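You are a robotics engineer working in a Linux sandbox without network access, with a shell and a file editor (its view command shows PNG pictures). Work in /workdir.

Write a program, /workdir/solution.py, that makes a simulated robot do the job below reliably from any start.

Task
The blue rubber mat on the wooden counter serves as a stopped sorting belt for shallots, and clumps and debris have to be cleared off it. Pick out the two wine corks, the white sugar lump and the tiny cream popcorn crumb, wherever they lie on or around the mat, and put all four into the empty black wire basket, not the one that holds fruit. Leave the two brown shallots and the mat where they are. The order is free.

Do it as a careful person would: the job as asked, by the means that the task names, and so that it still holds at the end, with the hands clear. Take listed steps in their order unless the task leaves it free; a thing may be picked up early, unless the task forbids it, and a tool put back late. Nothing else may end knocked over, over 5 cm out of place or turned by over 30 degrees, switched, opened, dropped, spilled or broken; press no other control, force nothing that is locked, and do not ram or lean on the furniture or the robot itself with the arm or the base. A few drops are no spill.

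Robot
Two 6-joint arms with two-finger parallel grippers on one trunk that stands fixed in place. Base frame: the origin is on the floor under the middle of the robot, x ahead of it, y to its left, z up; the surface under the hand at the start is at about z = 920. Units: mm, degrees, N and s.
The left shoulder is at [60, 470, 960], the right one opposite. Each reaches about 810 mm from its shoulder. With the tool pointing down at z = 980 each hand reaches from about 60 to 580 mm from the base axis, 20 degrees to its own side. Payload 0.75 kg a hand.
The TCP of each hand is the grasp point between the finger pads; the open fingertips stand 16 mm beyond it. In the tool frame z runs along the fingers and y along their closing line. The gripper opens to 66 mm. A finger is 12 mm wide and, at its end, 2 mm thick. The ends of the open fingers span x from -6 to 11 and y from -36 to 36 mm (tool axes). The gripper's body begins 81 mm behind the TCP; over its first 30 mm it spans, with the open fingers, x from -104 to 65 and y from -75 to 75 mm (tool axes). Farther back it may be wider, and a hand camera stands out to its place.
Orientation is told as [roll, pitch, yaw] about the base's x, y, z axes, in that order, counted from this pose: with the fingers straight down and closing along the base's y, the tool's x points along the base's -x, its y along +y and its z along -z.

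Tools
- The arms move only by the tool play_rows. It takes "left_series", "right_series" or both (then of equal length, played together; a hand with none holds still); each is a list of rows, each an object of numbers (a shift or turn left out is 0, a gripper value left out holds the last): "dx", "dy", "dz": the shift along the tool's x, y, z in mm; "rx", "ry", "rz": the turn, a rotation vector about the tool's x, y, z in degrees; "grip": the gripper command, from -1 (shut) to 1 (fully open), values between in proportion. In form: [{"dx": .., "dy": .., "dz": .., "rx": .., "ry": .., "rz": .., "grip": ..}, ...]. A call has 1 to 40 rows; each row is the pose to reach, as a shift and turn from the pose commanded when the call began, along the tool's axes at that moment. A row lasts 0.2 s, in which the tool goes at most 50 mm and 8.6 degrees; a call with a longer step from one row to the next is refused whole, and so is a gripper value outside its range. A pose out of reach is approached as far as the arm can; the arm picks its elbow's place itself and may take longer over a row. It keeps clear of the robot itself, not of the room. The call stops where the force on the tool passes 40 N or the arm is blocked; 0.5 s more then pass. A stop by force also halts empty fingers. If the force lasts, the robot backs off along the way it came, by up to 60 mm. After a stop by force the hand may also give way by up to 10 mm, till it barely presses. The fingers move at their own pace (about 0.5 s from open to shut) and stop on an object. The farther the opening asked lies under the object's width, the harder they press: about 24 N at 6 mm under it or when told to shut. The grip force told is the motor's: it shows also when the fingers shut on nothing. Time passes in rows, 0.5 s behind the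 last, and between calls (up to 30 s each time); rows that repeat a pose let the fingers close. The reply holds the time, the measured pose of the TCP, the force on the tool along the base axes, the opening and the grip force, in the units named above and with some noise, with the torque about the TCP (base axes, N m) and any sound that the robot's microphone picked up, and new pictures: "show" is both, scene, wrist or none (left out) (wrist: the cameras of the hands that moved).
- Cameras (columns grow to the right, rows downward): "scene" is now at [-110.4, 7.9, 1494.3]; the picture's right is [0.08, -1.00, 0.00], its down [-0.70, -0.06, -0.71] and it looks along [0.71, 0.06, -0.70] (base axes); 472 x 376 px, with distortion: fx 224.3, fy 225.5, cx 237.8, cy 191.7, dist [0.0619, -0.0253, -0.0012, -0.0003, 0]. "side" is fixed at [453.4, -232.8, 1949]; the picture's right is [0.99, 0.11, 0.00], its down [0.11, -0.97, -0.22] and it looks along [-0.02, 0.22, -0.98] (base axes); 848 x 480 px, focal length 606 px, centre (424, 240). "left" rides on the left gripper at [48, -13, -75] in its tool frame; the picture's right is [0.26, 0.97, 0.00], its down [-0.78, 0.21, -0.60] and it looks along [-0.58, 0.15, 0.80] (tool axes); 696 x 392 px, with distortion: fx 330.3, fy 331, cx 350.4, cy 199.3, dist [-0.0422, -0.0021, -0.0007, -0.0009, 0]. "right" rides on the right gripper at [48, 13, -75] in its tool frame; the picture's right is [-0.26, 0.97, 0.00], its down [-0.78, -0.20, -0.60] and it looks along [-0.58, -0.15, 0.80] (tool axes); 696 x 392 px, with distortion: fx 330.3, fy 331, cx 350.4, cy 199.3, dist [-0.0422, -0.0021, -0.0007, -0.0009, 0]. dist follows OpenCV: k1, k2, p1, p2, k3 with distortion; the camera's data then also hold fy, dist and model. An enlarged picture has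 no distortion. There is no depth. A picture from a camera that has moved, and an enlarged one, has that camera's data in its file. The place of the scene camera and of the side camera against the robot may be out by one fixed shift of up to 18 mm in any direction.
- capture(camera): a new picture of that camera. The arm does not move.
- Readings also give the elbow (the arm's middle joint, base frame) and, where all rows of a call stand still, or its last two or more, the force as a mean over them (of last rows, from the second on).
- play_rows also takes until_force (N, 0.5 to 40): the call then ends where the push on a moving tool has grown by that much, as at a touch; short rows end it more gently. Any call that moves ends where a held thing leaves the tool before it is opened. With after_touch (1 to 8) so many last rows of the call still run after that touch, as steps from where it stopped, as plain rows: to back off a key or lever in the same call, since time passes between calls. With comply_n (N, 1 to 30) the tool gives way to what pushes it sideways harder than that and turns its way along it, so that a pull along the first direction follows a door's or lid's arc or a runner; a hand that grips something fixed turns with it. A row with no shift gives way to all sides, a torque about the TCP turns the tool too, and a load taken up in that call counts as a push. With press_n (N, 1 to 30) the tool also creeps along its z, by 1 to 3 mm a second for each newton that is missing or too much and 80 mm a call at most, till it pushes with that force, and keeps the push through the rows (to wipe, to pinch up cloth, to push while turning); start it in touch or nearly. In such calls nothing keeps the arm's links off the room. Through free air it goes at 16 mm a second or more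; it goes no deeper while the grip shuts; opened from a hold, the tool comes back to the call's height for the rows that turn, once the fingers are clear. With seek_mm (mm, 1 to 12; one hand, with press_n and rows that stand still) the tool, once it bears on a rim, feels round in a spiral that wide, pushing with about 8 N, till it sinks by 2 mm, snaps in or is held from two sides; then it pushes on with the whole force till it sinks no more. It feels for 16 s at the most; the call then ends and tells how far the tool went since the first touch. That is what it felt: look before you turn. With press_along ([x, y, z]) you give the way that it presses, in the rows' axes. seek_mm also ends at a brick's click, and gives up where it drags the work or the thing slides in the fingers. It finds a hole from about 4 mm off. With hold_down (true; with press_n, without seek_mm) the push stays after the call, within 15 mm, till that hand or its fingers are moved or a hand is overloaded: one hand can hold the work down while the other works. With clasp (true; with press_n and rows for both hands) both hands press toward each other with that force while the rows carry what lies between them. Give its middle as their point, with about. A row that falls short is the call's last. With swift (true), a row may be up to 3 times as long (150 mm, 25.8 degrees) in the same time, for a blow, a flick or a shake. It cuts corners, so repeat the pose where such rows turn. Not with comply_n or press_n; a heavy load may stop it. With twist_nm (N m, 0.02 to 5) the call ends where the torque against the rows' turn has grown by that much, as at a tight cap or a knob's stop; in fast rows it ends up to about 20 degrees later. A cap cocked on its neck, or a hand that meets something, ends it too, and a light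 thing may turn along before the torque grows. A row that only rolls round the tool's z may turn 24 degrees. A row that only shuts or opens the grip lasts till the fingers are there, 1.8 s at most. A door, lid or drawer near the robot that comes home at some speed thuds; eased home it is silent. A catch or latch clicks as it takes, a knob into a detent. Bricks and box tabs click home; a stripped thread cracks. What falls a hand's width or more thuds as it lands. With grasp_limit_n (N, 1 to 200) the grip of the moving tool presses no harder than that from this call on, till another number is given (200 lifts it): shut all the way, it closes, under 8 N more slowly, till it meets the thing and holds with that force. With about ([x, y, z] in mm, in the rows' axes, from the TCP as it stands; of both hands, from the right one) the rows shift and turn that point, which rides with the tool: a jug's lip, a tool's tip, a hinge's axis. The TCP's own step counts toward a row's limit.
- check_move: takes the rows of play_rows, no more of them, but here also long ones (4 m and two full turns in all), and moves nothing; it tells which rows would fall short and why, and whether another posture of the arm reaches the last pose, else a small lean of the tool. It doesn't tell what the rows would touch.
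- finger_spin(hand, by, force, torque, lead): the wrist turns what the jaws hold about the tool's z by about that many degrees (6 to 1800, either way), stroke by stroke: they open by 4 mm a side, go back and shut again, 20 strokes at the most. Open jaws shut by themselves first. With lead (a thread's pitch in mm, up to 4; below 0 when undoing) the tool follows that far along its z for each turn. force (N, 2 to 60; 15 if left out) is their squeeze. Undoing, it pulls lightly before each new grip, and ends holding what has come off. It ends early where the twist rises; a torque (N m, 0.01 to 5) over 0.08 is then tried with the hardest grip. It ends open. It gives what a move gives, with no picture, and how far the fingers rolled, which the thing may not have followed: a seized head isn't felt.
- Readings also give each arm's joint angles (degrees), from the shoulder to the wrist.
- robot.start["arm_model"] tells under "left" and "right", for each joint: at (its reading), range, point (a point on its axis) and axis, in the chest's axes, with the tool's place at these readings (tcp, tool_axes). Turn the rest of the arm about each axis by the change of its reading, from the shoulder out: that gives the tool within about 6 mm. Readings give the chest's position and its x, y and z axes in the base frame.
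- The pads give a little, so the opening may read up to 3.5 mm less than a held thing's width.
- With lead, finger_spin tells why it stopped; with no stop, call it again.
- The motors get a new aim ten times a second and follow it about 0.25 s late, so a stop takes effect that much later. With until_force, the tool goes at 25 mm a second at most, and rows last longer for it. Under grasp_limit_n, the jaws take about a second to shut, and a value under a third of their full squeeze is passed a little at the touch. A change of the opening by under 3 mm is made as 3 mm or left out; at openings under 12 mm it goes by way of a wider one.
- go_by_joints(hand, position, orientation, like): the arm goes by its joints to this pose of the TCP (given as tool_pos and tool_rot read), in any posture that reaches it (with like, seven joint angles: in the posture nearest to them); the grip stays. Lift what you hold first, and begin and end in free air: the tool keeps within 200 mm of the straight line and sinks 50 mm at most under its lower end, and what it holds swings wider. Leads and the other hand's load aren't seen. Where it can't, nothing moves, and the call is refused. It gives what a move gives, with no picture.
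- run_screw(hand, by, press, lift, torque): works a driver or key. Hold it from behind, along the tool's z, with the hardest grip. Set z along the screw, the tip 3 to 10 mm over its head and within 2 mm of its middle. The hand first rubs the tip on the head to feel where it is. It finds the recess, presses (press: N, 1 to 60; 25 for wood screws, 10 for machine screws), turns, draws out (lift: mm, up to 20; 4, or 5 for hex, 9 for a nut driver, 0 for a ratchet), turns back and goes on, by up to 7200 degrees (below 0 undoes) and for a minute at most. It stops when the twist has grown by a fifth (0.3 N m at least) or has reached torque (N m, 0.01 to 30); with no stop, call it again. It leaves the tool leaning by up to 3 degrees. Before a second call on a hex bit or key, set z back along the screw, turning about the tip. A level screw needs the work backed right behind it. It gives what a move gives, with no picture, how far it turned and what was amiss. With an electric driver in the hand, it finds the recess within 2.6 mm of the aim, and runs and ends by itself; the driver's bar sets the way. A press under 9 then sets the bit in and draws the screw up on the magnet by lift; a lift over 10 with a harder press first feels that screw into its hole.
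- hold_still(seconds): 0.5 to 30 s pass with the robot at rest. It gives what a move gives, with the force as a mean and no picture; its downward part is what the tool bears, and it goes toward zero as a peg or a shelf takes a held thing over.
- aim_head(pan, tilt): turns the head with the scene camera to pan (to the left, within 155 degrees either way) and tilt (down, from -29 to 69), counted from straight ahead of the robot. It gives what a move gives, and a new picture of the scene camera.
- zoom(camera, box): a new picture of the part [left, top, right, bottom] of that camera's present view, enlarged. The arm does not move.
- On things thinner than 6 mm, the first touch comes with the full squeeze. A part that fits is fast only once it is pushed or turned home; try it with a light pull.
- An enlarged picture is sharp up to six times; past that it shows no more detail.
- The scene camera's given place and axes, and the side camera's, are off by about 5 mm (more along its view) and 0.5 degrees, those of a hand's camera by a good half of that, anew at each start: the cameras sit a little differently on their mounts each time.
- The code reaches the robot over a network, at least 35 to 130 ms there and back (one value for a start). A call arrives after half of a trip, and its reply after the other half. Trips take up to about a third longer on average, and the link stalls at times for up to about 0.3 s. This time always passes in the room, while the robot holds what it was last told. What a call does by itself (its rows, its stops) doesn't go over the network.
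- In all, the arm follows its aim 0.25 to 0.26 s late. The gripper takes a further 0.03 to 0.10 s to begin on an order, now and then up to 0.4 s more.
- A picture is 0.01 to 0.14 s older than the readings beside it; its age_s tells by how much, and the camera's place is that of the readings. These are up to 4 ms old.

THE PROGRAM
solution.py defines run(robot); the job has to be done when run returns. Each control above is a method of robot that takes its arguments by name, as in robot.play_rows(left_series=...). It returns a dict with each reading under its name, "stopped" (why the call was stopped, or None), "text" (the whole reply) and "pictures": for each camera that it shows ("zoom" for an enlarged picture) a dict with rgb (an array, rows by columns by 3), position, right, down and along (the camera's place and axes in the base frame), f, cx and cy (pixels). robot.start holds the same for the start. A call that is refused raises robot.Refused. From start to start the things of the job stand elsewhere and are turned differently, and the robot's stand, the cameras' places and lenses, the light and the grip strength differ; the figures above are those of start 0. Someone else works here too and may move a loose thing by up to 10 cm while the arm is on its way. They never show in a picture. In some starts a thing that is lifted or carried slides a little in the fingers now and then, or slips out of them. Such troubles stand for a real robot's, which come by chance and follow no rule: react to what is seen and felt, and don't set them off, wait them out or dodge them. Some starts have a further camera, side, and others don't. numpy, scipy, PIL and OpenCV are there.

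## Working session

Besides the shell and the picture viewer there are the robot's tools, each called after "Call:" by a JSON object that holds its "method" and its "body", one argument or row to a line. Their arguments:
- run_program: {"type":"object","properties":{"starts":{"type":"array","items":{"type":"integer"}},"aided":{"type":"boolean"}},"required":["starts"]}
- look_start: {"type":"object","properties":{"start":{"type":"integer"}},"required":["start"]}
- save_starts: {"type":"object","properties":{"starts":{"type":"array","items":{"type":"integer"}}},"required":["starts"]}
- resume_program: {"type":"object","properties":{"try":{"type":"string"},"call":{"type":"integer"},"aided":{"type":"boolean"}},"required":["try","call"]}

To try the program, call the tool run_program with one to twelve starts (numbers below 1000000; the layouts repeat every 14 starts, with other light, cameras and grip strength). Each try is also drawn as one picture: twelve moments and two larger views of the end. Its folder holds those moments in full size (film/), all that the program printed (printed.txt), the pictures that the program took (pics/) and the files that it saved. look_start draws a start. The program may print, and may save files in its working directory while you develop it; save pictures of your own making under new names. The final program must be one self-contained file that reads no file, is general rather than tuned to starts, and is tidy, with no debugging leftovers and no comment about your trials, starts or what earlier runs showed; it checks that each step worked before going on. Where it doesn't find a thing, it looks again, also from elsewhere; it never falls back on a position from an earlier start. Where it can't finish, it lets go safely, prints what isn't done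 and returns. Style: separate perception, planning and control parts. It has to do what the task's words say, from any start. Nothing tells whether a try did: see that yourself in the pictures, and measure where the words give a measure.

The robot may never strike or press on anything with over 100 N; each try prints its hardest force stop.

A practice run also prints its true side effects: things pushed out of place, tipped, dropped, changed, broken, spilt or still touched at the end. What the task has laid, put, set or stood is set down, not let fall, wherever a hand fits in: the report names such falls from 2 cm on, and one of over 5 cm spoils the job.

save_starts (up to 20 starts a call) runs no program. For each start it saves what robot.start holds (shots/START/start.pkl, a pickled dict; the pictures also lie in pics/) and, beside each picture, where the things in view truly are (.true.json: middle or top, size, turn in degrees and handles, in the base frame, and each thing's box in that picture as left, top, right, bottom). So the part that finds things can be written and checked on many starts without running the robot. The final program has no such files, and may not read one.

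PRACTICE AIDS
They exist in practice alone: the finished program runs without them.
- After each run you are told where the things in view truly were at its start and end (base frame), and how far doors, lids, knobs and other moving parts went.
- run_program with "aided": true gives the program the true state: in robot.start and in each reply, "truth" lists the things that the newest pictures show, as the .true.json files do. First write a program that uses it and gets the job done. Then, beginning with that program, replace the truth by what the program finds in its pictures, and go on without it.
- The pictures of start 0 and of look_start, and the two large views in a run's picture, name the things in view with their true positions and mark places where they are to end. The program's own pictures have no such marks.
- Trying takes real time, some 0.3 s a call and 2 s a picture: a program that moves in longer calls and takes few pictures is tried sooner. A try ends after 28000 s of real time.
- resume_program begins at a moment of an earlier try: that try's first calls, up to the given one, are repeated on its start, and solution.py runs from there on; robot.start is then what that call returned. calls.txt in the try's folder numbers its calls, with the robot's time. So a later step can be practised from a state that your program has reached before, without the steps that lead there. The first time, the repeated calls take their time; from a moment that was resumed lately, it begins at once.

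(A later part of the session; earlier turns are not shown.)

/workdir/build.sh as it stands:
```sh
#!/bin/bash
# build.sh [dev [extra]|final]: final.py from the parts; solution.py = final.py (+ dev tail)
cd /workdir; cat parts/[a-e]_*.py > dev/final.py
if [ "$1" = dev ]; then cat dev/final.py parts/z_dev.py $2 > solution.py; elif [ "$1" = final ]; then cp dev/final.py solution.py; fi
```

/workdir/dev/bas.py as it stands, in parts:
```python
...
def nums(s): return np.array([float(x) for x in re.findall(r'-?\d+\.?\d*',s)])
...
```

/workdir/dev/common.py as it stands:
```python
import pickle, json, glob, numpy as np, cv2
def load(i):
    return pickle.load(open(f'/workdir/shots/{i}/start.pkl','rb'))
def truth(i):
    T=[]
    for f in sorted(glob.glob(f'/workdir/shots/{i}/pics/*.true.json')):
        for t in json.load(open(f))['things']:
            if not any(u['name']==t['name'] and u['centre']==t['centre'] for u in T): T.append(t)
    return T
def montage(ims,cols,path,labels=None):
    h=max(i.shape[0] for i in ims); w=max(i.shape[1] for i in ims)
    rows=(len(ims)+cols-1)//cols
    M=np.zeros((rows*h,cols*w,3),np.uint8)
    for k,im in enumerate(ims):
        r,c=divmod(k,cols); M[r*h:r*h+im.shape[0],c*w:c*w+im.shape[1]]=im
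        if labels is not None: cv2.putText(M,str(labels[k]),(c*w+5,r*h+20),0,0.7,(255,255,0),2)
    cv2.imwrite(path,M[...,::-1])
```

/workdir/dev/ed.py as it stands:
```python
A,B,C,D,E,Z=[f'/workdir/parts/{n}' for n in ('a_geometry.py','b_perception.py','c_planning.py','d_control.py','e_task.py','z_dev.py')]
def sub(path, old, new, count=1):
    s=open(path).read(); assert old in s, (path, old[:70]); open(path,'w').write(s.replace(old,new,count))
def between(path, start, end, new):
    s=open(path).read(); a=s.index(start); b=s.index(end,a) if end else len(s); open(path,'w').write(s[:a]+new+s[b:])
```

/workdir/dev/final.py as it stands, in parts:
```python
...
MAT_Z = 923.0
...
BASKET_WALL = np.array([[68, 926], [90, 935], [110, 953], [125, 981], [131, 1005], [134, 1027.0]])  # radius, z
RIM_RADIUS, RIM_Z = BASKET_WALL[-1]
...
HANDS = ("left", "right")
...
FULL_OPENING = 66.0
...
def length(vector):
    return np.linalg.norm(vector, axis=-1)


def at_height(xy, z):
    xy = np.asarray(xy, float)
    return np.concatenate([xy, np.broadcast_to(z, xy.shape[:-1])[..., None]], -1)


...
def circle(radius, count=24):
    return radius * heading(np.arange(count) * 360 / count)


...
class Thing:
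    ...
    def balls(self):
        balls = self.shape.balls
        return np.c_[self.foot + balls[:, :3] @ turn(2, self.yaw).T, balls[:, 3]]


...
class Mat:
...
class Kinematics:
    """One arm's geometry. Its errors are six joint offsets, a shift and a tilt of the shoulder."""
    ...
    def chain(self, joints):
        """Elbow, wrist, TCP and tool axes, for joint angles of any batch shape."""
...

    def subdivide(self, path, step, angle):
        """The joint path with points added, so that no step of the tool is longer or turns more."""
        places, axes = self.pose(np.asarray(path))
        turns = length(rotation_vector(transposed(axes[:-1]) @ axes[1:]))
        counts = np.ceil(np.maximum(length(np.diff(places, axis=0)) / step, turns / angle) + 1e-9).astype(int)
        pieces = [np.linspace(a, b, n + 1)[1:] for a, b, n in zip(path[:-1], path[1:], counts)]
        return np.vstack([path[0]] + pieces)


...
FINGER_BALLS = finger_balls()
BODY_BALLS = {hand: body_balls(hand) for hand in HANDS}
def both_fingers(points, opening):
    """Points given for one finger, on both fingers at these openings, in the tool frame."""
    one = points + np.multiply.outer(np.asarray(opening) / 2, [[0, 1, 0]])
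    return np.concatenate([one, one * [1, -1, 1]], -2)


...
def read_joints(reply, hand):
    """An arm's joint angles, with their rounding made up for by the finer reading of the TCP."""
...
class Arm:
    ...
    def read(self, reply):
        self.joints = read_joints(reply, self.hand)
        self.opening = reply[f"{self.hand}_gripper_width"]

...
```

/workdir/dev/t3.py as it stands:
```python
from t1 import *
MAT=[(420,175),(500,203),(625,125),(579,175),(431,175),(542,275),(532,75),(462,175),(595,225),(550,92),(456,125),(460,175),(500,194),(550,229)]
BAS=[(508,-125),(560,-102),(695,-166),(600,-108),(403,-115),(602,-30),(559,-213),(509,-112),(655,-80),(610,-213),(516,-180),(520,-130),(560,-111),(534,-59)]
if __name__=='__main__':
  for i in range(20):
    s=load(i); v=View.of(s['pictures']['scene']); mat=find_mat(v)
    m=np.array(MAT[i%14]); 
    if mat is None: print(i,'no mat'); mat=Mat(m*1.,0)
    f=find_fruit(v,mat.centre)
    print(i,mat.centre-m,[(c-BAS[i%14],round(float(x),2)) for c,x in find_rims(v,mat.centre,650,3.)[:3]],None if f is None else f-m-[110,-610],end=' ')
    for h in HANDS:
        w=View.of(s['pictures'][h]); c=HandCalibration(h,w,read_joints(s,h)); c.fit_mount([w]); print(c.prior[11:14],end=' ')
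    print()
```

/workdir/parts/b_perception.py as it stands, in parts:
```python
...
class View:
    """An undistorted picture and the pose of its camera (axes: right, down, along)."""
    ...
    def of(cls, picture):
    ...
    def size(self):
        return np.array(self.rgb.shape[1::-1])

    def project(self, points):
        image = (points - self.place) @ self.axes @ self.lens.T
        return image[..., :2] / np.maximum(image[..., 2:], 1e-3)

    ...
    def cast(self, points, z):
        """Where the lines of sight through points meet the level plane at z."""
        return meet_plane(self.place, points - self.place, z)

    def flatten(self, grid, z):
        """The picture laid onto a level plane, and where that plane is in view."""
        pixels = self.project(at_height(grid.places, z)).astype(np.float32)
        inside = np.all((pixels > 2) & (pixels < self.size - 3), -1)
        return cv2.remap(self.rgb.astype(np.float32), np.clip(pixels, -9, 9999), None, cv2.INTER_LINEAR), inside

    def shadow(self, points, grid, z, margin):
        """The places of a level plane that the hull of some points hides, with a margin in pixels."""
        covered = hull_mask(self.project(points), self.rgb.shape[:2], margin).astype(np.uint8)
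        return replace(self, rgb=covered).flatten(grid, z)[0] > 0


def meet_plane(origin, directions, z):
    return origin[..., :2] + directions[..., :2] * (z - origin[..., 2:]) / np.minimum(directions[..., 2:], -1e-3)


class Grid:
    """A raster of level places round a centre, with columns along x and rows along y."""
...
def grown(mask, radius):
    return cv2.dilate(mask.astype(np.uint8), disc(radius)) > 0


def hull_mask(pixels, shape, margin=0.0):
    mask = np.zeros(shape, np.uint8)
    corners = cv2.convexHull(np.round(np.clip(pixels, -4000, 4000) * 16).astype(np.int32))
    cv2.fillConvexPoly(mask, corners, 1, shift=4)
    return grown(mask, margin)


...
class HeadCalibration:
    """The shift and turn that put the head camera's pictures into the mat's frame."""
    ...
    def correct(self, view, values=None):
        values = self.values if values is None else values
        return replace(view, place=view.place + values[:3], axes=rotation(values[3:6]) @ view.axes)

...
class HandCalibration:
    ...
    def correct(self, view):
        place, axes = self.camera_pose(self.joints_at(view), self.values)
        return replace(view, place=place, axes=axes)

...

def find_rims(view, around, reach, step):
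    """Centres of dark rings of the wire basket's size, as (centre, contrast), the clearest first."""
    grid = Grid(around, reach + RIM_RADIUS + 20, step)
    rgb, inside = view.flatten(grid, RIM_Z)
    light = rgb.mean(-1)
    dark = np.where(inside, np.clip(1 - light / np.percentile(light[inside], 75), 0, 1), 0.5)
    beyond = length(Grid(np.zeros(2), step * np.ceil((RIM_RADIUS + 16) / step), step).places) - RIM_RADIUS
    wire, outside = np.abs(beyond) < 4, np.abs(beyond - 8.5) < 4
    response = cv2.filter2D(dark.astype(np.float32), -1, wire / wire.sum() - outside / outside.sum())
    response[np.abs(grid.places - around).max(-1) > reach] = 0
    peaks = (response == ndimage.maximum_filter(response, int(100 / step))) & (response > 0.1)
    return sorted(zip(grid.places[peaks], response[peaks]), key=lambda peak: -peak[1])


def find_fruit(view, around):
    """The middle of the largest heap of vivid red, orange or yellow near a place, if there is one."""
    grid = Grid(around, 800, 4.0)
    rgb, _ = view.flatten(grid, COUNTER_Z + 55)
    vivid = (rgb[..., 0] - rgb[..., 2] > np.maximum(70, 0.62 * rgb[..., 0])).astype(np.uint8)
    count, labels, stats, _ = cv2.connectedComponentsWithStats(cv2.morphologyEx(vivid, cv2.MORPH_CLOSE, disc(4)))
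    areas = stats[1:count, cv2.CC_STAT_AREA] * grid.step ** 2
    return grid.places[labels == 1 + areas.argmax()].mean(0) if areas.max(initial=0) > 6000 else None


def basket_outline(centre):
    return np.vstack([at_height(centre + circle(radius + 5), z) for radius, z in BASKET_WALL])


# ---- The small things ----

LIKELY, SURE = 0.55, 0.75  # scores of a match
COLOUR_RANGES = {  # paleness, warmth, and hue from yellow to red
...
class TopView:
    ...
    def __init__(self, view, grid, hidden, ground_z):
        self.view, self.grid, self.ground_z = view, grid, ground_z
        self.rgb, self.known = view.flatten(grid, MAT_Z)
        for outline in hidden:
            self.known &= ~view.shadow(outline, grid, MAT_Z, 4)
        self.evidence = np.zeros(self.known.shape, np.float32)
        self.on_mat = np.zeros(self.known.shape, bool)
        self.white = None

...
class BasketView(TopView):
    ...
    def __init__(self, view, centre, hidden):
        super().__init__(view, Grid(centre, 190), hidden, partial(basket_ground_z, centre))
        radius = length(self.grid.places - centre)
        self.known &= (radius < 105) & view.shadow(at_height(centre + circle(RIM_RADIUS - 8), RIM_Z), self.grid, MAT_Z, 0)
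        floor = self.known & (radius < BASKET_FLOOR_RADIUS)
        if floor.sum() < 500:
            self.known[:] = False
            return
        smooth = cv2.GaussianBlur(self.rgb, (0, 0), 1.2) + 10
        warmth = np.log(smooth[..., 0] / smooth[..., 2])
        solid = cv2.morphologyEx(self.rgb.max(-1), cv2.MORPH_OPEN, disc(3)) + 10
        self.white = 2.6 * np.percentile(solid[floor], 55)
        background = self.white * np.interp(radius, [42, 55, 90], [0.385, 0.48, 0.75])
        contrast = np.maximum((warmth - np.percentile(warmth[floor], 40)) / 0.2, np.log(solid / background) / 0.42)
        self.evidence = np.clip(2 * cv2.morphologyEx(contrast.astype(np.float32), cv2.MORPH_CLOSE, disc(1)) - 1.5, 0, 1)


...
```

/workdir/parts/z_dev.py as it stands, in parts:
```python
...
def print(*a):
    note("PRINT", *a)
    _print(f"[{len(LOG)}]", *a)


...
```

View /workdir/dev/view/m.png

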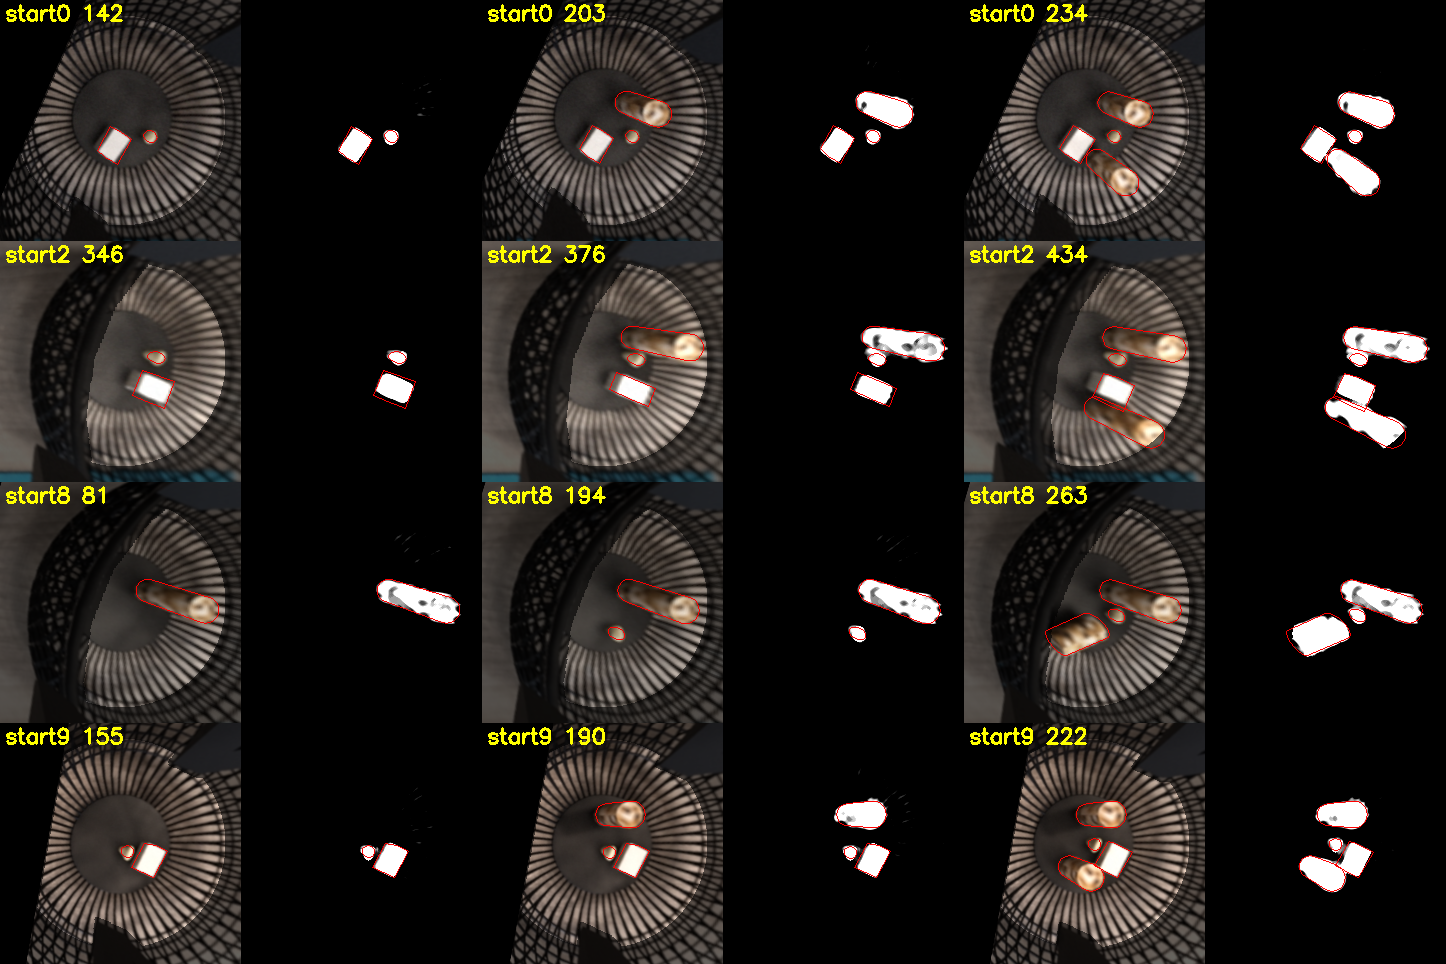

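```bash
cd /workdir/dev && export OMP_NUM_THREADS=1 OPENBLAS_NUM_THREADS=1 && cat > e1.py <<'EOF'
from ed import *
between(B,'def find_rims(view, around, reach, step):','def find_fruit','''def find_rims(view, around, reach, step, hidden=()):
    """Centres of dark rings of the wire basket's size, as (centre, contrast), the clearest first."""
    grid = Grid(around, reach + RIM_RADIUS + 20, step)
    rgb, known = view.flatten(grid, RIM_Z, hidden)
    light = rgb.mean(-1)
    dark = np.clip(1 - light / max(np.percentile(light * known, 85), 1), 0, 1)
    beyond = length(Grid(np.zeros(2), step * np.ceil((RIM_RADIUS + 16) / step), step).places) - RIM_RADIUS
    means, shares = [], []
    for band in (np.abs(beyond) < 4, np.abs(beyond - 8.5) < 4):
        shares.append(cv2.filter2D(known.astype(np.float32), -1, band / band.sum()))
        means.append(cv2.filter2D((dark * known).astype(np.float32), -1, band / band.sum()) / (shares[-1] + 1e-3))
    response = (means[0] - means[1]) * np.minimum(np.minimum(*shares) / 0.45, 1)
    response[np.abs(grid.places - around).max(-1) > reach] = 0
    peaks = (response == ndimage.maximum_filter(response, int(100 / step))) & (response > 0.1)
    return sorted(zip(grid.places[peaks], response[peaks]), key=lambda peak: -peak[1])


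''')
between(B,'    def flatten(self, grid, z):','def meet_plane','''    def flatten(self, grid, z, hidden=()):
        """The picture laid onto a level plane, and where that plane is in view, past the hulls of hidden outlines."""
        pixels = np.clip(self.project(at_height(grid.places, z)), -9, 9999).astype(np.float32)
        clear = np.pad(np.ones(self.size[::-1] - 6, np.uint8), 3)
        for outline in hidden:
            clear[hull_mask(self.project(outline), clear.shape, 4)] = 0
        return (cv2.remap(self.rgb.astype(np.float32), pixels, None, cv2.INTER_LINEAR),
                cv2.remap(clear, pixels, None, cv2.INTER_NEAREST) > 0)


''')
sub(B,'''        self.rgb, self.known = view.flatten(grid, MAT_Z)
        for outline in hidden:
            self.known &= ~view.shadow(outline, grid, MAT_Z, 4)
''','''        self.rgb, self.known = view.flatten(grid, MAT_Z, hidden)
''')
sub(B,'''        self.known &= (radius < 105) & view.shadow(at_height(centre + circle(RIM_RADIUS - 8), RIM_Z), self.grid, MAT_Z, 0)
''','''        self.known &= (radius < 105) & (length(view.cast(at_height(self.grid.places, MAT_Z), RIM_Z) - centre) < RIM_RADIUS - 8)
''')
sub(A,'''    def subdivide(self, path, step, angle):''','''    def outlines(self, joints):
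        """For the upper arm, the forearm and three parts of the gripper, points whose hull covers it."""
        elbow, wrist, tcp, axes = self.chain(joints)
        fingers = np.c_[both_fingers(FINGER_BALLS[:, :3], FULL_OPENING), np.tile(FINGER_BALLS[:, 3], 2)]
        body = BODY_BALLS[self.hand]
        parts = [np.array([[*self.shoulder, 60], [*elbow, 65]]), np.array([[*elbow, 45], [*wrist, 45]])]
        parts += [np.c_[tcp + balls[:, :3] @ axes.T, balls[:, 3] + 5] for balls in (fingers, body[:-3], body[-3:])]
        corners = np.array(list(product((-0.8, 0.8), repeat=3)))
        return [(balls[:, None, :3] + balls[:, None, 3:] * corners).reshape(-1, 3) for balls in parts]

    def subdivide(self, path, step, angle):''')
EOF
python3 e1.py && cd .. && ./build.sh && cd dev && cat > r1.py <<'EOF'
from bas import *
import glob,os
ims=[];lab=[]
for run in sys.argv[1:]:
    L=pickle.load(open(f'../runs/{run}/log.pkl','rb')); txt=open(f'../runs/{run}/log.txt').read().split('\n')
    fw=[l for l in txt if 'find_work' in l][0]
    bas=nums(fw.split('basket')[1].split('fruit')[0]); head=HeadCalibration(); head.values=nums(fw.split('head')[1])
    K={h:Kinematics(h,nums([l for l in txt if 'calibrate '+h in l][0].split(h)[1].split('good')[0])) for h in HANDS}
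    out=[]
    for i,d in enumerate(L):
        if 'left_tool_pos' in d: last=d
        if d['call']!='zoom' or i<44: continue
        v=head.correct(View.of(d['pictures']['zoom']))
        px=v.project(at_height(bas+circle(RIM_RADIUS+115),RIM_Z)); 
        if np.abs(px.min(0)+px.max(0)-v.size).max()>200 or np.ptp(px[:,0])>520: continue
        hid=[o for h in HANDS for o in K[h].outlines(read_joints(last,h))]
        r=find_rims(v,bas,115,1.,hid)
        out.append(f"{i+1}:"+" ".join(f"({c[0]-bas[0]:.0f},{c[1]-bas[1]:.0f}){s:.2f}" for c,s in r[:2]))
        if not r or r[0][1]<0.3 or (len(r)>1 and r[1][1]>0.18):
            rgb,k=v.flatten(Grid(bas,230),RIM_Z,hid); rgb[~k]=rgb[~k]*.6+[100,0,0]; ims.append(cv2.resize(rgb.astype(np.uint8),None,fx=.6,fy=.6)); lab.append(f'{run[9:]} {i+1}')
    print(run,' | '.join(out))
print(len(ims))
if ims: montage(ims[:24],6,'view/m.png',lab)
EOF
python3 r1.py 006_start0 007_start2 007_start8 007_start9 008_start7 008_start20 008_start3
```

```text
006_start0 46:(-2,0)0.44 | 49:(-43,27)0.29 | 62:(-3,0)0.41 | 77:(-1,-2)0.44 | 80:(-1,-2)0.44 | 96:(-1,-2)0.45 | 109:(-1,-2)0.44 | 112: | 127:(-1,-2)0.39 | 144:(-1,-3)0.43 | 147:(-1,-2)0.44 | 161:(-1,-3)0.41 | 172:(-1,-2)0.43 | 175: | 190:(-1,-2)0.41 | 205:(-1,-2)0.43 | 208: | 220:(-1,-2)0.38 | 236:(-1,-2)0.43
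007_start2 45:(1,-1)0.44 | 48:(1,-1)0.44 | 63:(1,-1)0.44 | 66:(1,-1)0.44 | 79:(1,-1)0.43 (-68,36)0.16 | 88:(1,-1)0.44 | 91:(-3,0)0.16 (-71,41)0.15 | 108:(0,0)0.40 | 122:(1,-1)0.44 | 125:(1,-1)0.44 | 139:(1,-1)0.42 (-69,36)0.16 | 149:(1,-1)0.44 | 152:(-72,42)0.13 (-7,0)0.12 | 170:(-1,0)0.36 | 176:(2,-1)0.46 | 189:(1,-1)0.44 | 192:(-72,43)0.13 (-2,0)0.11 | 208:(-1,0)0.36 | 220:(2,-1)0.44 | 236:(1,-1)0.43 | 239:(-74,46)0.11 | 255:(-1,0)0.35 | 262:(2,-1)0.47 | 275:(1,-1)0.43 | 278:(-72,43)0.12 | 295:(-1,0)0.35 | 300:(1,-2)0.48 | 314:(1,-1)0.43 | 317:(-73,44)0.11 | 333:(-1,0)0.36 | 348:(1,-1)0.43 | 351: | 364:(0,0)0.36 | 378:(1,-1)0.43 | 381:(1,-1)0.44 | 394:(1,-1)0.41 (-68,36)0.16 | 405:(1,-1)0.43 | 408:(-70,37)0.11 | 421:(-1,0)0.35 | 436:(1,-1)0.44
007_start8 45:(2,0)0.41 | 48: | 66:(1,0)0.37 | 83:(2,0)0.41 | 86:(2,0)0.41 | 102:(2,0)0.41 | 105:(2,0)0.41 | 120:(2,0)0.38 (-58,23)0.15 | 134:(2,0)0.41 | 137: | 158:(2,0)0.41 | 161:(2,0)0.53 (-57,-86)0.10 | 178:(1,0)0.34 | 196:(2,0)0.40 | 199:(2,0)0.41 | 216:(2,0)0.37 (-58,22)0.14 | 228:(2,0)0.40 | 231:(2,0)0.53 (-57,-86)0.10 | 248:(1,0)0.34 | 265:(2,0)0.41 | 268:(2,0)0.41 | 285:(2,0)0.41 | 288:(2,0)0.42 | 300:(2,0)0.38 (-58,23)0.15 | 310:(2,0)0.41 | 313:(2,-2)0.17 | 328:(1,0)0.35 | 332:(2,0)0.60 | 345:(2,0)0.41 | 348: | 360:(1,0)0.36 | 371:(2,0)0.59 | 383:(1,0)0.40 | 386: | 400:(1,0)0.35 | 404:(2,0)0.62 | 418:(1,0)0.40 | 421: | 438:(1,0)0.36 | 451:(1,0)0.40
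007_start9 45:(-56,-32)0.34 (-112,-29)0.14 | 48:(-56,-32)0.34 (-112,-29)0.13 | 64:(-56,-32)0.34 (-112,-29)0.13 | 74:(-56,-32)0.34 (-112,-29)0.13 | 77: | 89:(-56,-32)0.32 | 93:(-55,-33)0.34 (-112,-29)0.13 | 96:(-56,-32)0.34 (-112,-29)0.14 | 113:(-56,-32)0.34 (-112,-29)0.13 | 125:(-55,-33)0.34 (-112,-29)0.13 | 128: | 142:(-56,-32)0.32 | 157:(-56,-31)0.34 | 160:(-115,-31)0.21 | 176:(-56,-31)0.35 | 192:(-56,-31)0.34 | 195: | 211:(-57,-31)0.32 | 224:(-56,-31)0.34
008_start7 49:(-1,-2)0.45 | 52:(-1,-2)0.45 | 66:(-1,-2)0.45 | 69:(-1,-2)0.45 | 82:(-1,-2)0.43 | 84:(0,-2)0.50 | 90:(-1,-2)0.45 | 93:(-1,-2)0.45 | 103:(0,-2)0.59 | 105:(0,-2)0.61 | 111:(-1,-2)0.45 | 114:(-1,-2)0.45 | 124:(0,-3)0.67 (-88,4)0.11 | 126:(0,-3)0.66 | 132:(-1,-2)0.45 | 135:(-1,-2)0.45 | 145:(-1,-2)0.43 | 147:(-1,-2)0.45 | 153:(-1,-2)0.45 | 156:(-44,25)0.22 | 158:(-1,-2)0.45 | 161: | 172:(-1,-2)0.44 | 174:(-1,-2)0.44 | 180:(-1,-2)0.45
008_start20 48:(-3,0)0.42 | 51:(-49,23)0.22 | 53:(-3,0)0.41 | 56:(-49,38)0.25 | 67:(-2,0)0.40 | 69:(-2,0)0.63 (48,-75)0.11 | 75:(-3,0)0.41 | 78:(-49,25)0.14 | 80:(-2,0)0.41 | 83: | 96:(-3,0)0.49 (-60,2)0.20 | 98:(-2,0)0.51 (-60,2)0.18 | 104:(-3,0)0.41 | 107:(-49,37)0.26 | 120:(-3,0)0.44 (-59,2)0.18 | 122:(-3,0)0.44 (-59,2)0.18 | 128:(-3,0)0.41 | 131:(-3,0)0.42 | 141:(-3,0)0.41 | 143:(-3,0)0.40 | 149:(-3,0)0.41 | 152:(-50,40)0.25 | 162:(-3,0)0.40 | 164:(-3,0)0.41 | 170:(-3,0)0.41
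008_start3 48:(-1,-2)0.43 | 51:(-1,-2)0.42 | 65:(-1,-1)0.42 | 67:(-1,-1)0.45 | 73:(-1,-2)0.42 | 76:(-1,-2)0.43 | 86:(-1,-1)0.53 (-21,-112)0.12 | 88:(-1,-2)0.56 | 94:(-1,-2)0.43 | 97:(-1,-2)0.43 | 107:(-1,-1)0.41 | 109:(-1,-2)0.40 | 115:(-1,-2)0.43 | 118:(-55,26)0.11 | 129:(-1,-2)0.46 (-60,-7)0.17 | 131:(-1,-2)0.46 (-59,-8)0.17 | 137:(-1,-2)0.43 | 140:(-1,-2)0.43 | 151:(-1,-1)0.42 | 153:(-1,-1)0.42 | 159:(-1,-2)0.43 | 162:(-57,34)0.10 | 175:(-1,-2)0.43 (-60,-7)0.14 | 177:(-1,-2)0.43 (-60,-7)0.14 | 183:(-1,-2)0.43
34
```

View /workdir/dev/view/m.png

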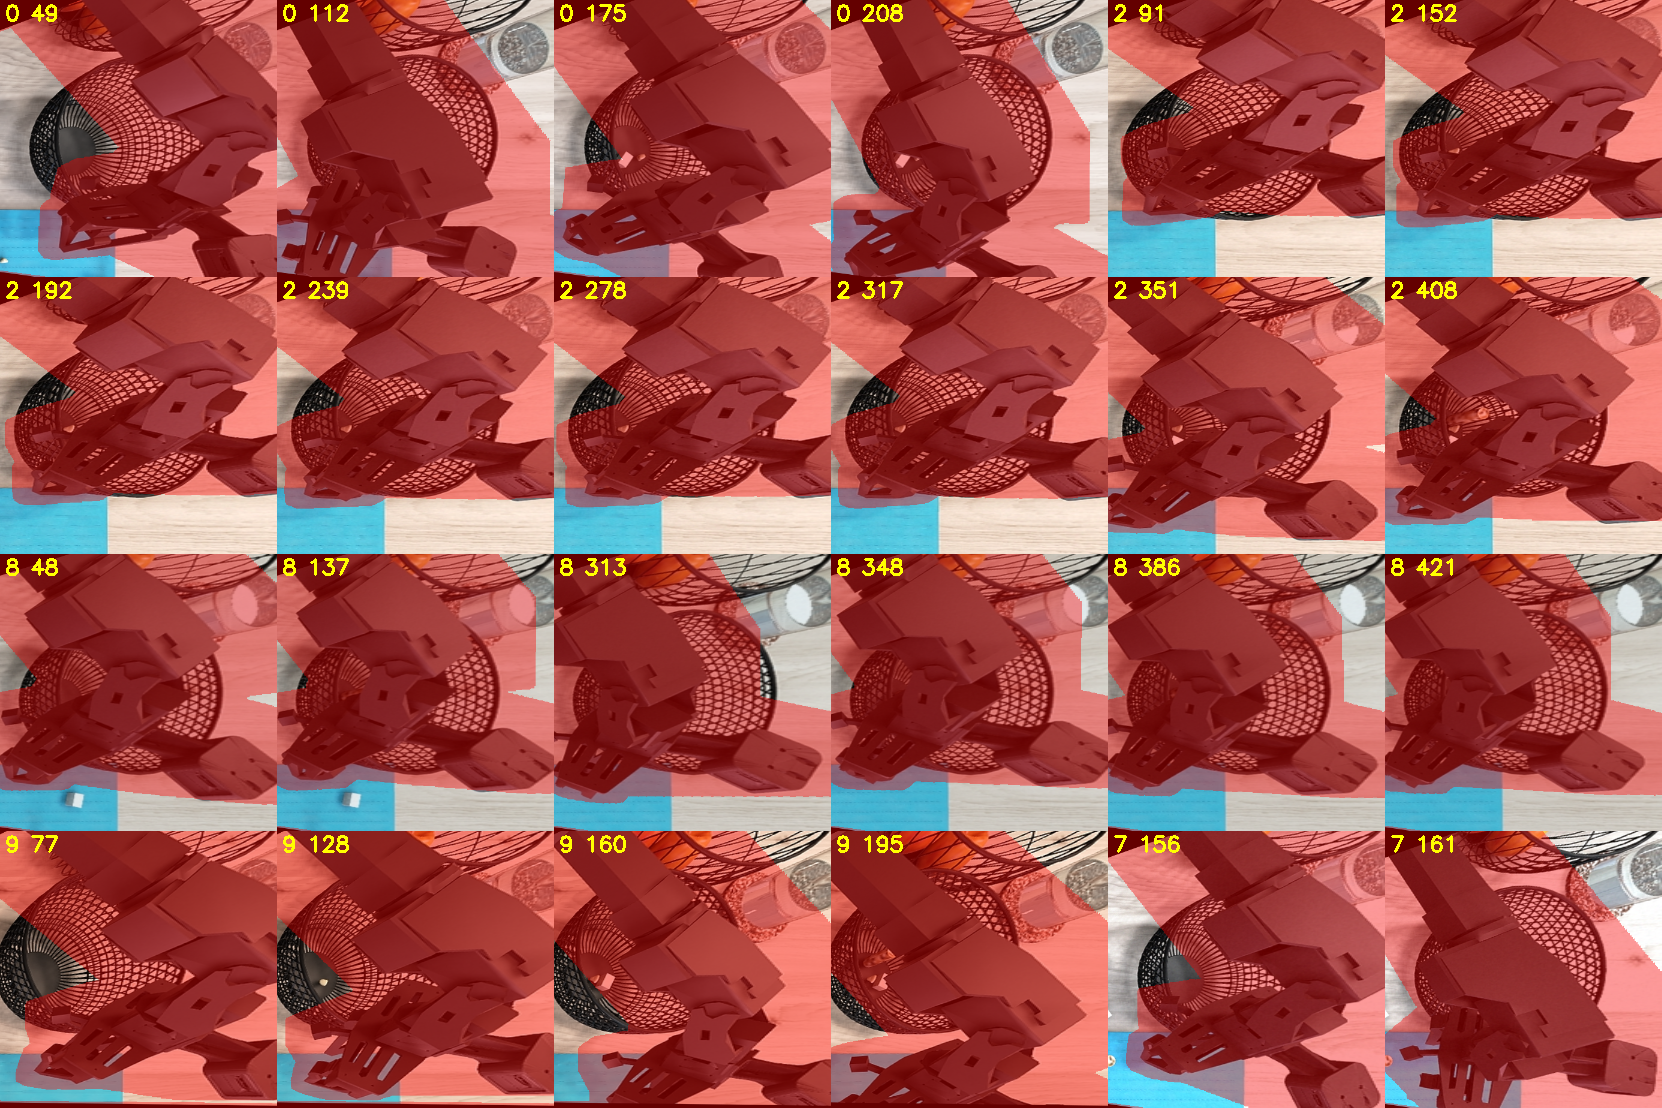

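```bash
cd /workdir/dev && export OMP_NUM_THREADS=1 OPENBLAS_NUM_THREADS=1 && cat > e1.py <<'EOF'
from ed import *
between(B,'def find_rims(view, around, reach, step, hidden=()):','def find_fruit','''def find_baskets(view, around, reach, step, hidden=()):
    """Places where a dark edge has the wire basket's outline, as (centre, contrast), the clearest first."""
    grid = Grid(around, reach + RIM_RADIUS + 70, step)
    rgb, known = view.flatten(grid, RIM_Z, hidden)
    light = rgb.mean(-1)
    dark = np.clip(1 - light / max(np.percentile(light * known, 90), 1), 0, 1)
    half = int((RIM_RADIUS + 70) / step)
    inside = hull_mask((view.cast(basket_outline(around, 3), RIM_Z) - around) / step + half, (2 * half + 1,) * 2)
    means, shares = [], []
    for band in (inside & grown(~inside, 8 / step), ~inside & grown(inside, 8 / step)):
        shares.append(cv2.filter2D(known.astype(np.float32), -1, band / band.sum()))
        means.append(cv2.filter2D((dark * known).astype(np.float32), -1, band / band.sum()) / (shares[-1] + 1e-3))
    response = (means[0] - means[1]) * np.minimum(np.minimum(*shares) / 0.35, 1)
    response[np.abs(grid.places - around).max(-1) > reach] = 0
    peaks = (response == ndimage.maximum_filter(response, int(100 / step))) & (response > 0.1)
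    return sorted(zip(grid.places[peaks], response[peaks]), key=lambda peak: -peak[1])


''')
between(B,'def basket_outline(centre):','\n\n# ---- The small','''def basket_outline(centre, margin=5):
    return np.vstack([at_height(centre + circle(radius + margin, 48), z) for radius, z in BASKET_WALL])
''')
sub(A,'''corners = np.array(list(product((-0.8, 0.8), repeat=3)))''','''corners = np.vstack([np.eye(3), -np.eye(3), list(product((-0.6, 0.6), repeat=3))])''')
EOF
python3 e1.py && cd .. && ./build.sh && cd dev && sed -i 's/find_rims/find_baskets/' r1.py && python3 r1.py 006_start0 007_start2 007_start8 007_start9 008_start7 008_start20 008_start3; cat > r2.py <<'EOF'
from bas import *
from common import load
for i in range(20):
    s=load(i); v=View.of(s['pictures']['scene']); mat=Mat(np.array(MAT[i%14],float),0)
    print(i,[(c-BAS[i%14],round(float(x),2)) for c,x in find_baskets(v,mat.centre,650,3.)[:3]])
EOF
python3 r2.py
```

```text
006_start0 46:(-1,-1)0.56 | 49:(0,-1)0.43 | 62:(0,-1)0.56 | 77:(0,-2)0.56 | 80:(0,-2)0.56 | 96:(1,-3)0.56 | 109:(0,-2)0.56 | 112:(1,-2)0.30 | 127:(1,-3)0.55 | 144:(1,-3)0.56 | 147:(1,-3)0.56 | 161:(1,-3)0.56 | 172:(1,-3)0.56 | 175:(2,-4)0.17 | 190:(1,-3)0.56 | 205:(1,-3)0.56 | 208:(1,-3)0.42 | 220:(1,-3)0.55 | 236:(1,-3)0.56
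007_start2 45:(2,-1)0.58 | 48:(2,-1)0.58 | 63:(2,-1)0.58 | 66:(2,-1)0.58 | 79:(2,-1)0.60 | 88:(2,-1)0.58 | 91:(0,0)0.56 | 108:(2,-1)0.58 | 122:(2,-1)0.58 | 125:(2,-1)0.59 | 139:(2,-1)0.60 | 149:(2,-1)0.58 | 152:(0,0)0.44 | 170:(2,-1)0.57 | 176:(3,-1)0.64 (-13,-114)0.14 | 189:(2,-1)0.58 | 192:(1,0)0.32 | 208:(2,-1)0.57 | 220:(3,-2)0.64 (-15,-115)0.11 | 236:(2,-1)0.58 | 239:(-2,6)0.22 | 255:(2,-1)0.58 | 262:(3,-2)0.64 (-56,-105)0.11 | 275:(2,-1)0.58 | 278:(-1,2)0.24 | 295:(2,-1)0.58 | 300:(3,-2)0.65 (-56,-105)0.12 | 314:(2,-1)0.58 | 317:(-1,2)0.24 | 333:(2,-1)0.57 (115,-99)0.10 | 348:(2,-1)0.58 | 351: | 364:(2,-1)0.58 | 378:(2,-1)0.58 | 381:(2,-1)0.58 | 394:(2,-1)0.58 | 405:(2,-1)0.58 | 408:(-11,40)0.13 | 421:(1,-1)0.57 (115,-89)0.14 | 436:(2,-1)0.58
007_start8 45:(3,0)0.54 | 48:(3,-1)0.14 | 66:(2,0)0.55 | 83:(3,0)0.54 | 86:(3,0)0.54 | 102:(3,0)0.54 | 105:(3,0)0.54 | 120:(3,-1)0.54 | 134:(3,0)0.54 | 137:(3,-1)0.15 (22,-82)0.13 | 158:(3,0)0.54 | 161:(3,-1)0.59 (-97,19)0.12 | 178:(2,0)0.54 (79,-82)0.12 | 196:(3,0)0.54 | 199:(3,0)0.55 | 216:(3,-1)0.54 | 228:(3,0)0.54 | 231:(3,-1)0.59 (-97,19)0.12 | 248:(2,0)0.53 | 265:(3,0)0.54 | 268:(3,0)0.55 | 285:(3,0)0.55 | 288:(3,0)0.55 | 300:(3,-1)0.54 | 310:(3,0)0.54 | 313:(3,-1)0.38 | 328:(2,0)0.54 | 332:(3,-1)0.60 | 345:(3,0)0.54 | 348:(4,-4)0.14 | 360:(2,0)0.54 | 371:(3,-1)0.60 (-87,-104)0.10 | 383:(2,0)0.54 | 386:(3,-4)0.27 | 400:(2,0)0.54 | 404:(3,-1)0.60 | 418:(2,0)0.54 | 421:(3,-3)0.32 | 438:(2,0)0.54 | 451:(2,0)0.54
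007_start9 45:(-53,-32)0.41 | 48:(-53,-32)0.41 | 64:(-53,-32)0.41 | 74:(-53,-32)0.41 | 77:(-47,-30)0.43 | 89:(-52,-33)0.40 | 93:(-53,-32)0.41 | 96:(-53,-32)0.41 | 113:(-53,-32)0.41 | 125:(-53,-32)0.41 | 128:(-47,-30)0.34 | 142:(-52,-33)0.41 | 157:(-54,-31)0.41 | 160:(-47,-27)0.36 | 176:(-54,-31)0.43 | 192:(-54,-31)0.41 | 195:(-48,-28)0.33 | 211:(-53,-31)0.41 | 224:(-54,-31)0.41
008_start7 49:(1,-2)0.58 | 52:(1,-2)0.58 | 66:(1,-2)0.58 | 69:(1,-2)0.58 | 82:(1,-3)0.59 | 84:(1,-3)0.61 | 90:(1,-2)0.58 | 93:(1,-2)0.58 | 103:(1,-3)0.63 | 105:(1,-2)0.64 | 111:(1,-2)0.58 | 114:(1,-2)0.58 | 124:(1,-2)0.65 (-59,3)0.14 | 126:(1,-2)0.64 | 132:(1,-2)0.58 | 135:(1,-2)0.58 | 145:(1,-2)0.58 | 147:(1,-2)0.59 | 153:(1,-2)0.58 | 156:(1,-2)0.28 | 158:(1,-2)0.57 | 161:(1,-2)0.33 (6,-76)0.11 | 172:(1,-2)0.58 | 174:(1,-2)0.58 | 180:(1,-2)0.58
008_start20 48:(-1,0)0.55 | 51:(-1,0)0.34 (30,112)0.13 | 53:(-1,0)0.54 | 56:(-1,0)0.45 | 67:(-1,0)0.60 (-20,-105)0.12 | 69:(-1,0)0.60 (-38,-115)0.11 | 75:(-1,0)0.55 | 78:(-1,0)0.30 (9,115)0.11 | 80:(-1,0)0.54 | 83:(-1,-1)0.38 (-22,-107)0.13 | 96:(-1,0)0.60 | 98:(-1,0)0.57 | 104:(-1,0)0.55 | 107:(-1,0)0.40 (-6,91)0.13 | 120:(-1,0)0.57 | 122:(-1,0)0.57 | 128:(-1,0)0.54 | 131:(-1,0)0.55 | 141:(-1,-1)0.54 | 143:(-1,0)0.54 | 149:(-1,0)0.55 | 152:(-1,0)0.35 | 162:(-1,0)0.55 | 164:(-1,0)0.55 | 170:(-1,0)0.55
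008_start3 48:(1,-2)0.55 | 51:(1,-2)0.56 | 65:(1,-2)0.57 | 67:(1,-2)0.60 | 73:(1,-2)0.55 | 76:(1,-2)0.55 | 86:(1,-2)0.62 (-20,-113)0.10 | 88:(1,-2)0.61 | 94:(1,-2)0.56 | 97:(1,-2)0.56 | 107:(1,-2)0.56 | 109:(1,-2)0.56 | 115:(1,-2)0.56 | 118:(0,0)0.16 | 129:(0,-2)0.56 | 131:(0,-2)0.56 | 137:(1,-2)0.56 | 140:(1,-2)0.56 | 151:(1,-2)0.57 | 153:(1,-2)0.57 | 159:(1,-2)0.56 | 162:(0,0)0.15 | 175:(1,-2)0.55 | 177:(1,-2)0.55 | 183:(1,-2)0.56
14
0 [(array([6., 7.]), 0.28), (array([-564.,  622.]), 0.16), (array([-555.,  556.]), 0.16)]
1 [(array([16.,  0.]), 0.25), (array([-131.,  951.]), 0.16), (array([-590.,  465.]), 0.15)]
2 [(array([6., 1.]), 0.25), (array([-720.,  520.]), 0.17), (array([-720.,  448.]), 0.15)]
3 [(array([ -5., -16.]), 0.22), (array([-641.,  461.]), 0.17), (array([-230.,  902.]), 0.13)]
4 [(array([14., -6.]), 0.28), (array([-409.,  720.]), 0.18), (array([-442.,  411.]), 0.16)]
5 [(array([-20.,  -3.]), 0.22), (array([-653.,  357.]), 0.15), (array([-170.,  831.]), 0.14)]
6 [(array([-2., -8.]), 0.29), (array([-170.,  928.]), 0.2), (array([-602.,  493.]), 0.17)]
7 [(array([5., 3.]), 0.27), (array([-544.,  465.]), 0.16), (array([-544.,  390.]), 0.15)]
8 [(array([-704.,  378.]), 0.18), (array([ -5., -12.]), 0.17), (array([-626.,  906.]), 0.14)]
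9 [(array([-2.,  3.]), 0.23), (array([ 28., 876.]), 0.23), (array([-656.,  426.]), 0.14)]
10 [(array([22.,  9.]), 0.22), (array([106., 837.]), 0.18), (array([-35., 834.]), 0.15)]
11 [(array([-11., -12.]), 0.22), (array([-179.,  891.]), 0.18), (array([-500.,  732.]), 0.17)]
12 [(array([-230.,  816.]), 0.21), (array([19., -6.]), 0.2), (array([-512.,  714.]), 0.18)]
13 [(array([11., -8.]), 0.26), (array([-595.,  532.]), 0.17), (array([-580.,  469.]), 0.16)]
14 [(array([3., 1.]), 0.27), (array([-540.,  703.]), 0.15), (array([-564.,  613.]), 0.15)]
15 [(array([7., 0.]), 0.2), (array([-698.,  831.]), 0.15), (array([-605.,  939.]), 0.15)]
16 [(array([15., 13.]), 0.21), (array([-573.,  808.]), 0.13), (array([-285.,  886.]), 0.13)]
17 [(array([13.,  5.]), 0.21), (array([-635.,  395.]), 0.15), (array([-242.,  896.]), 0.14)]
18 [(array([  5., -15.]), 0.24), (array([-16., 849.]), 0.16), (array([-67., 924.]), 0.16)]
19 [(array([7., 3.]), 0.21), (array([-641.,  453.]), 0.17), (array([-647.,  516.]), 0.15)]
```

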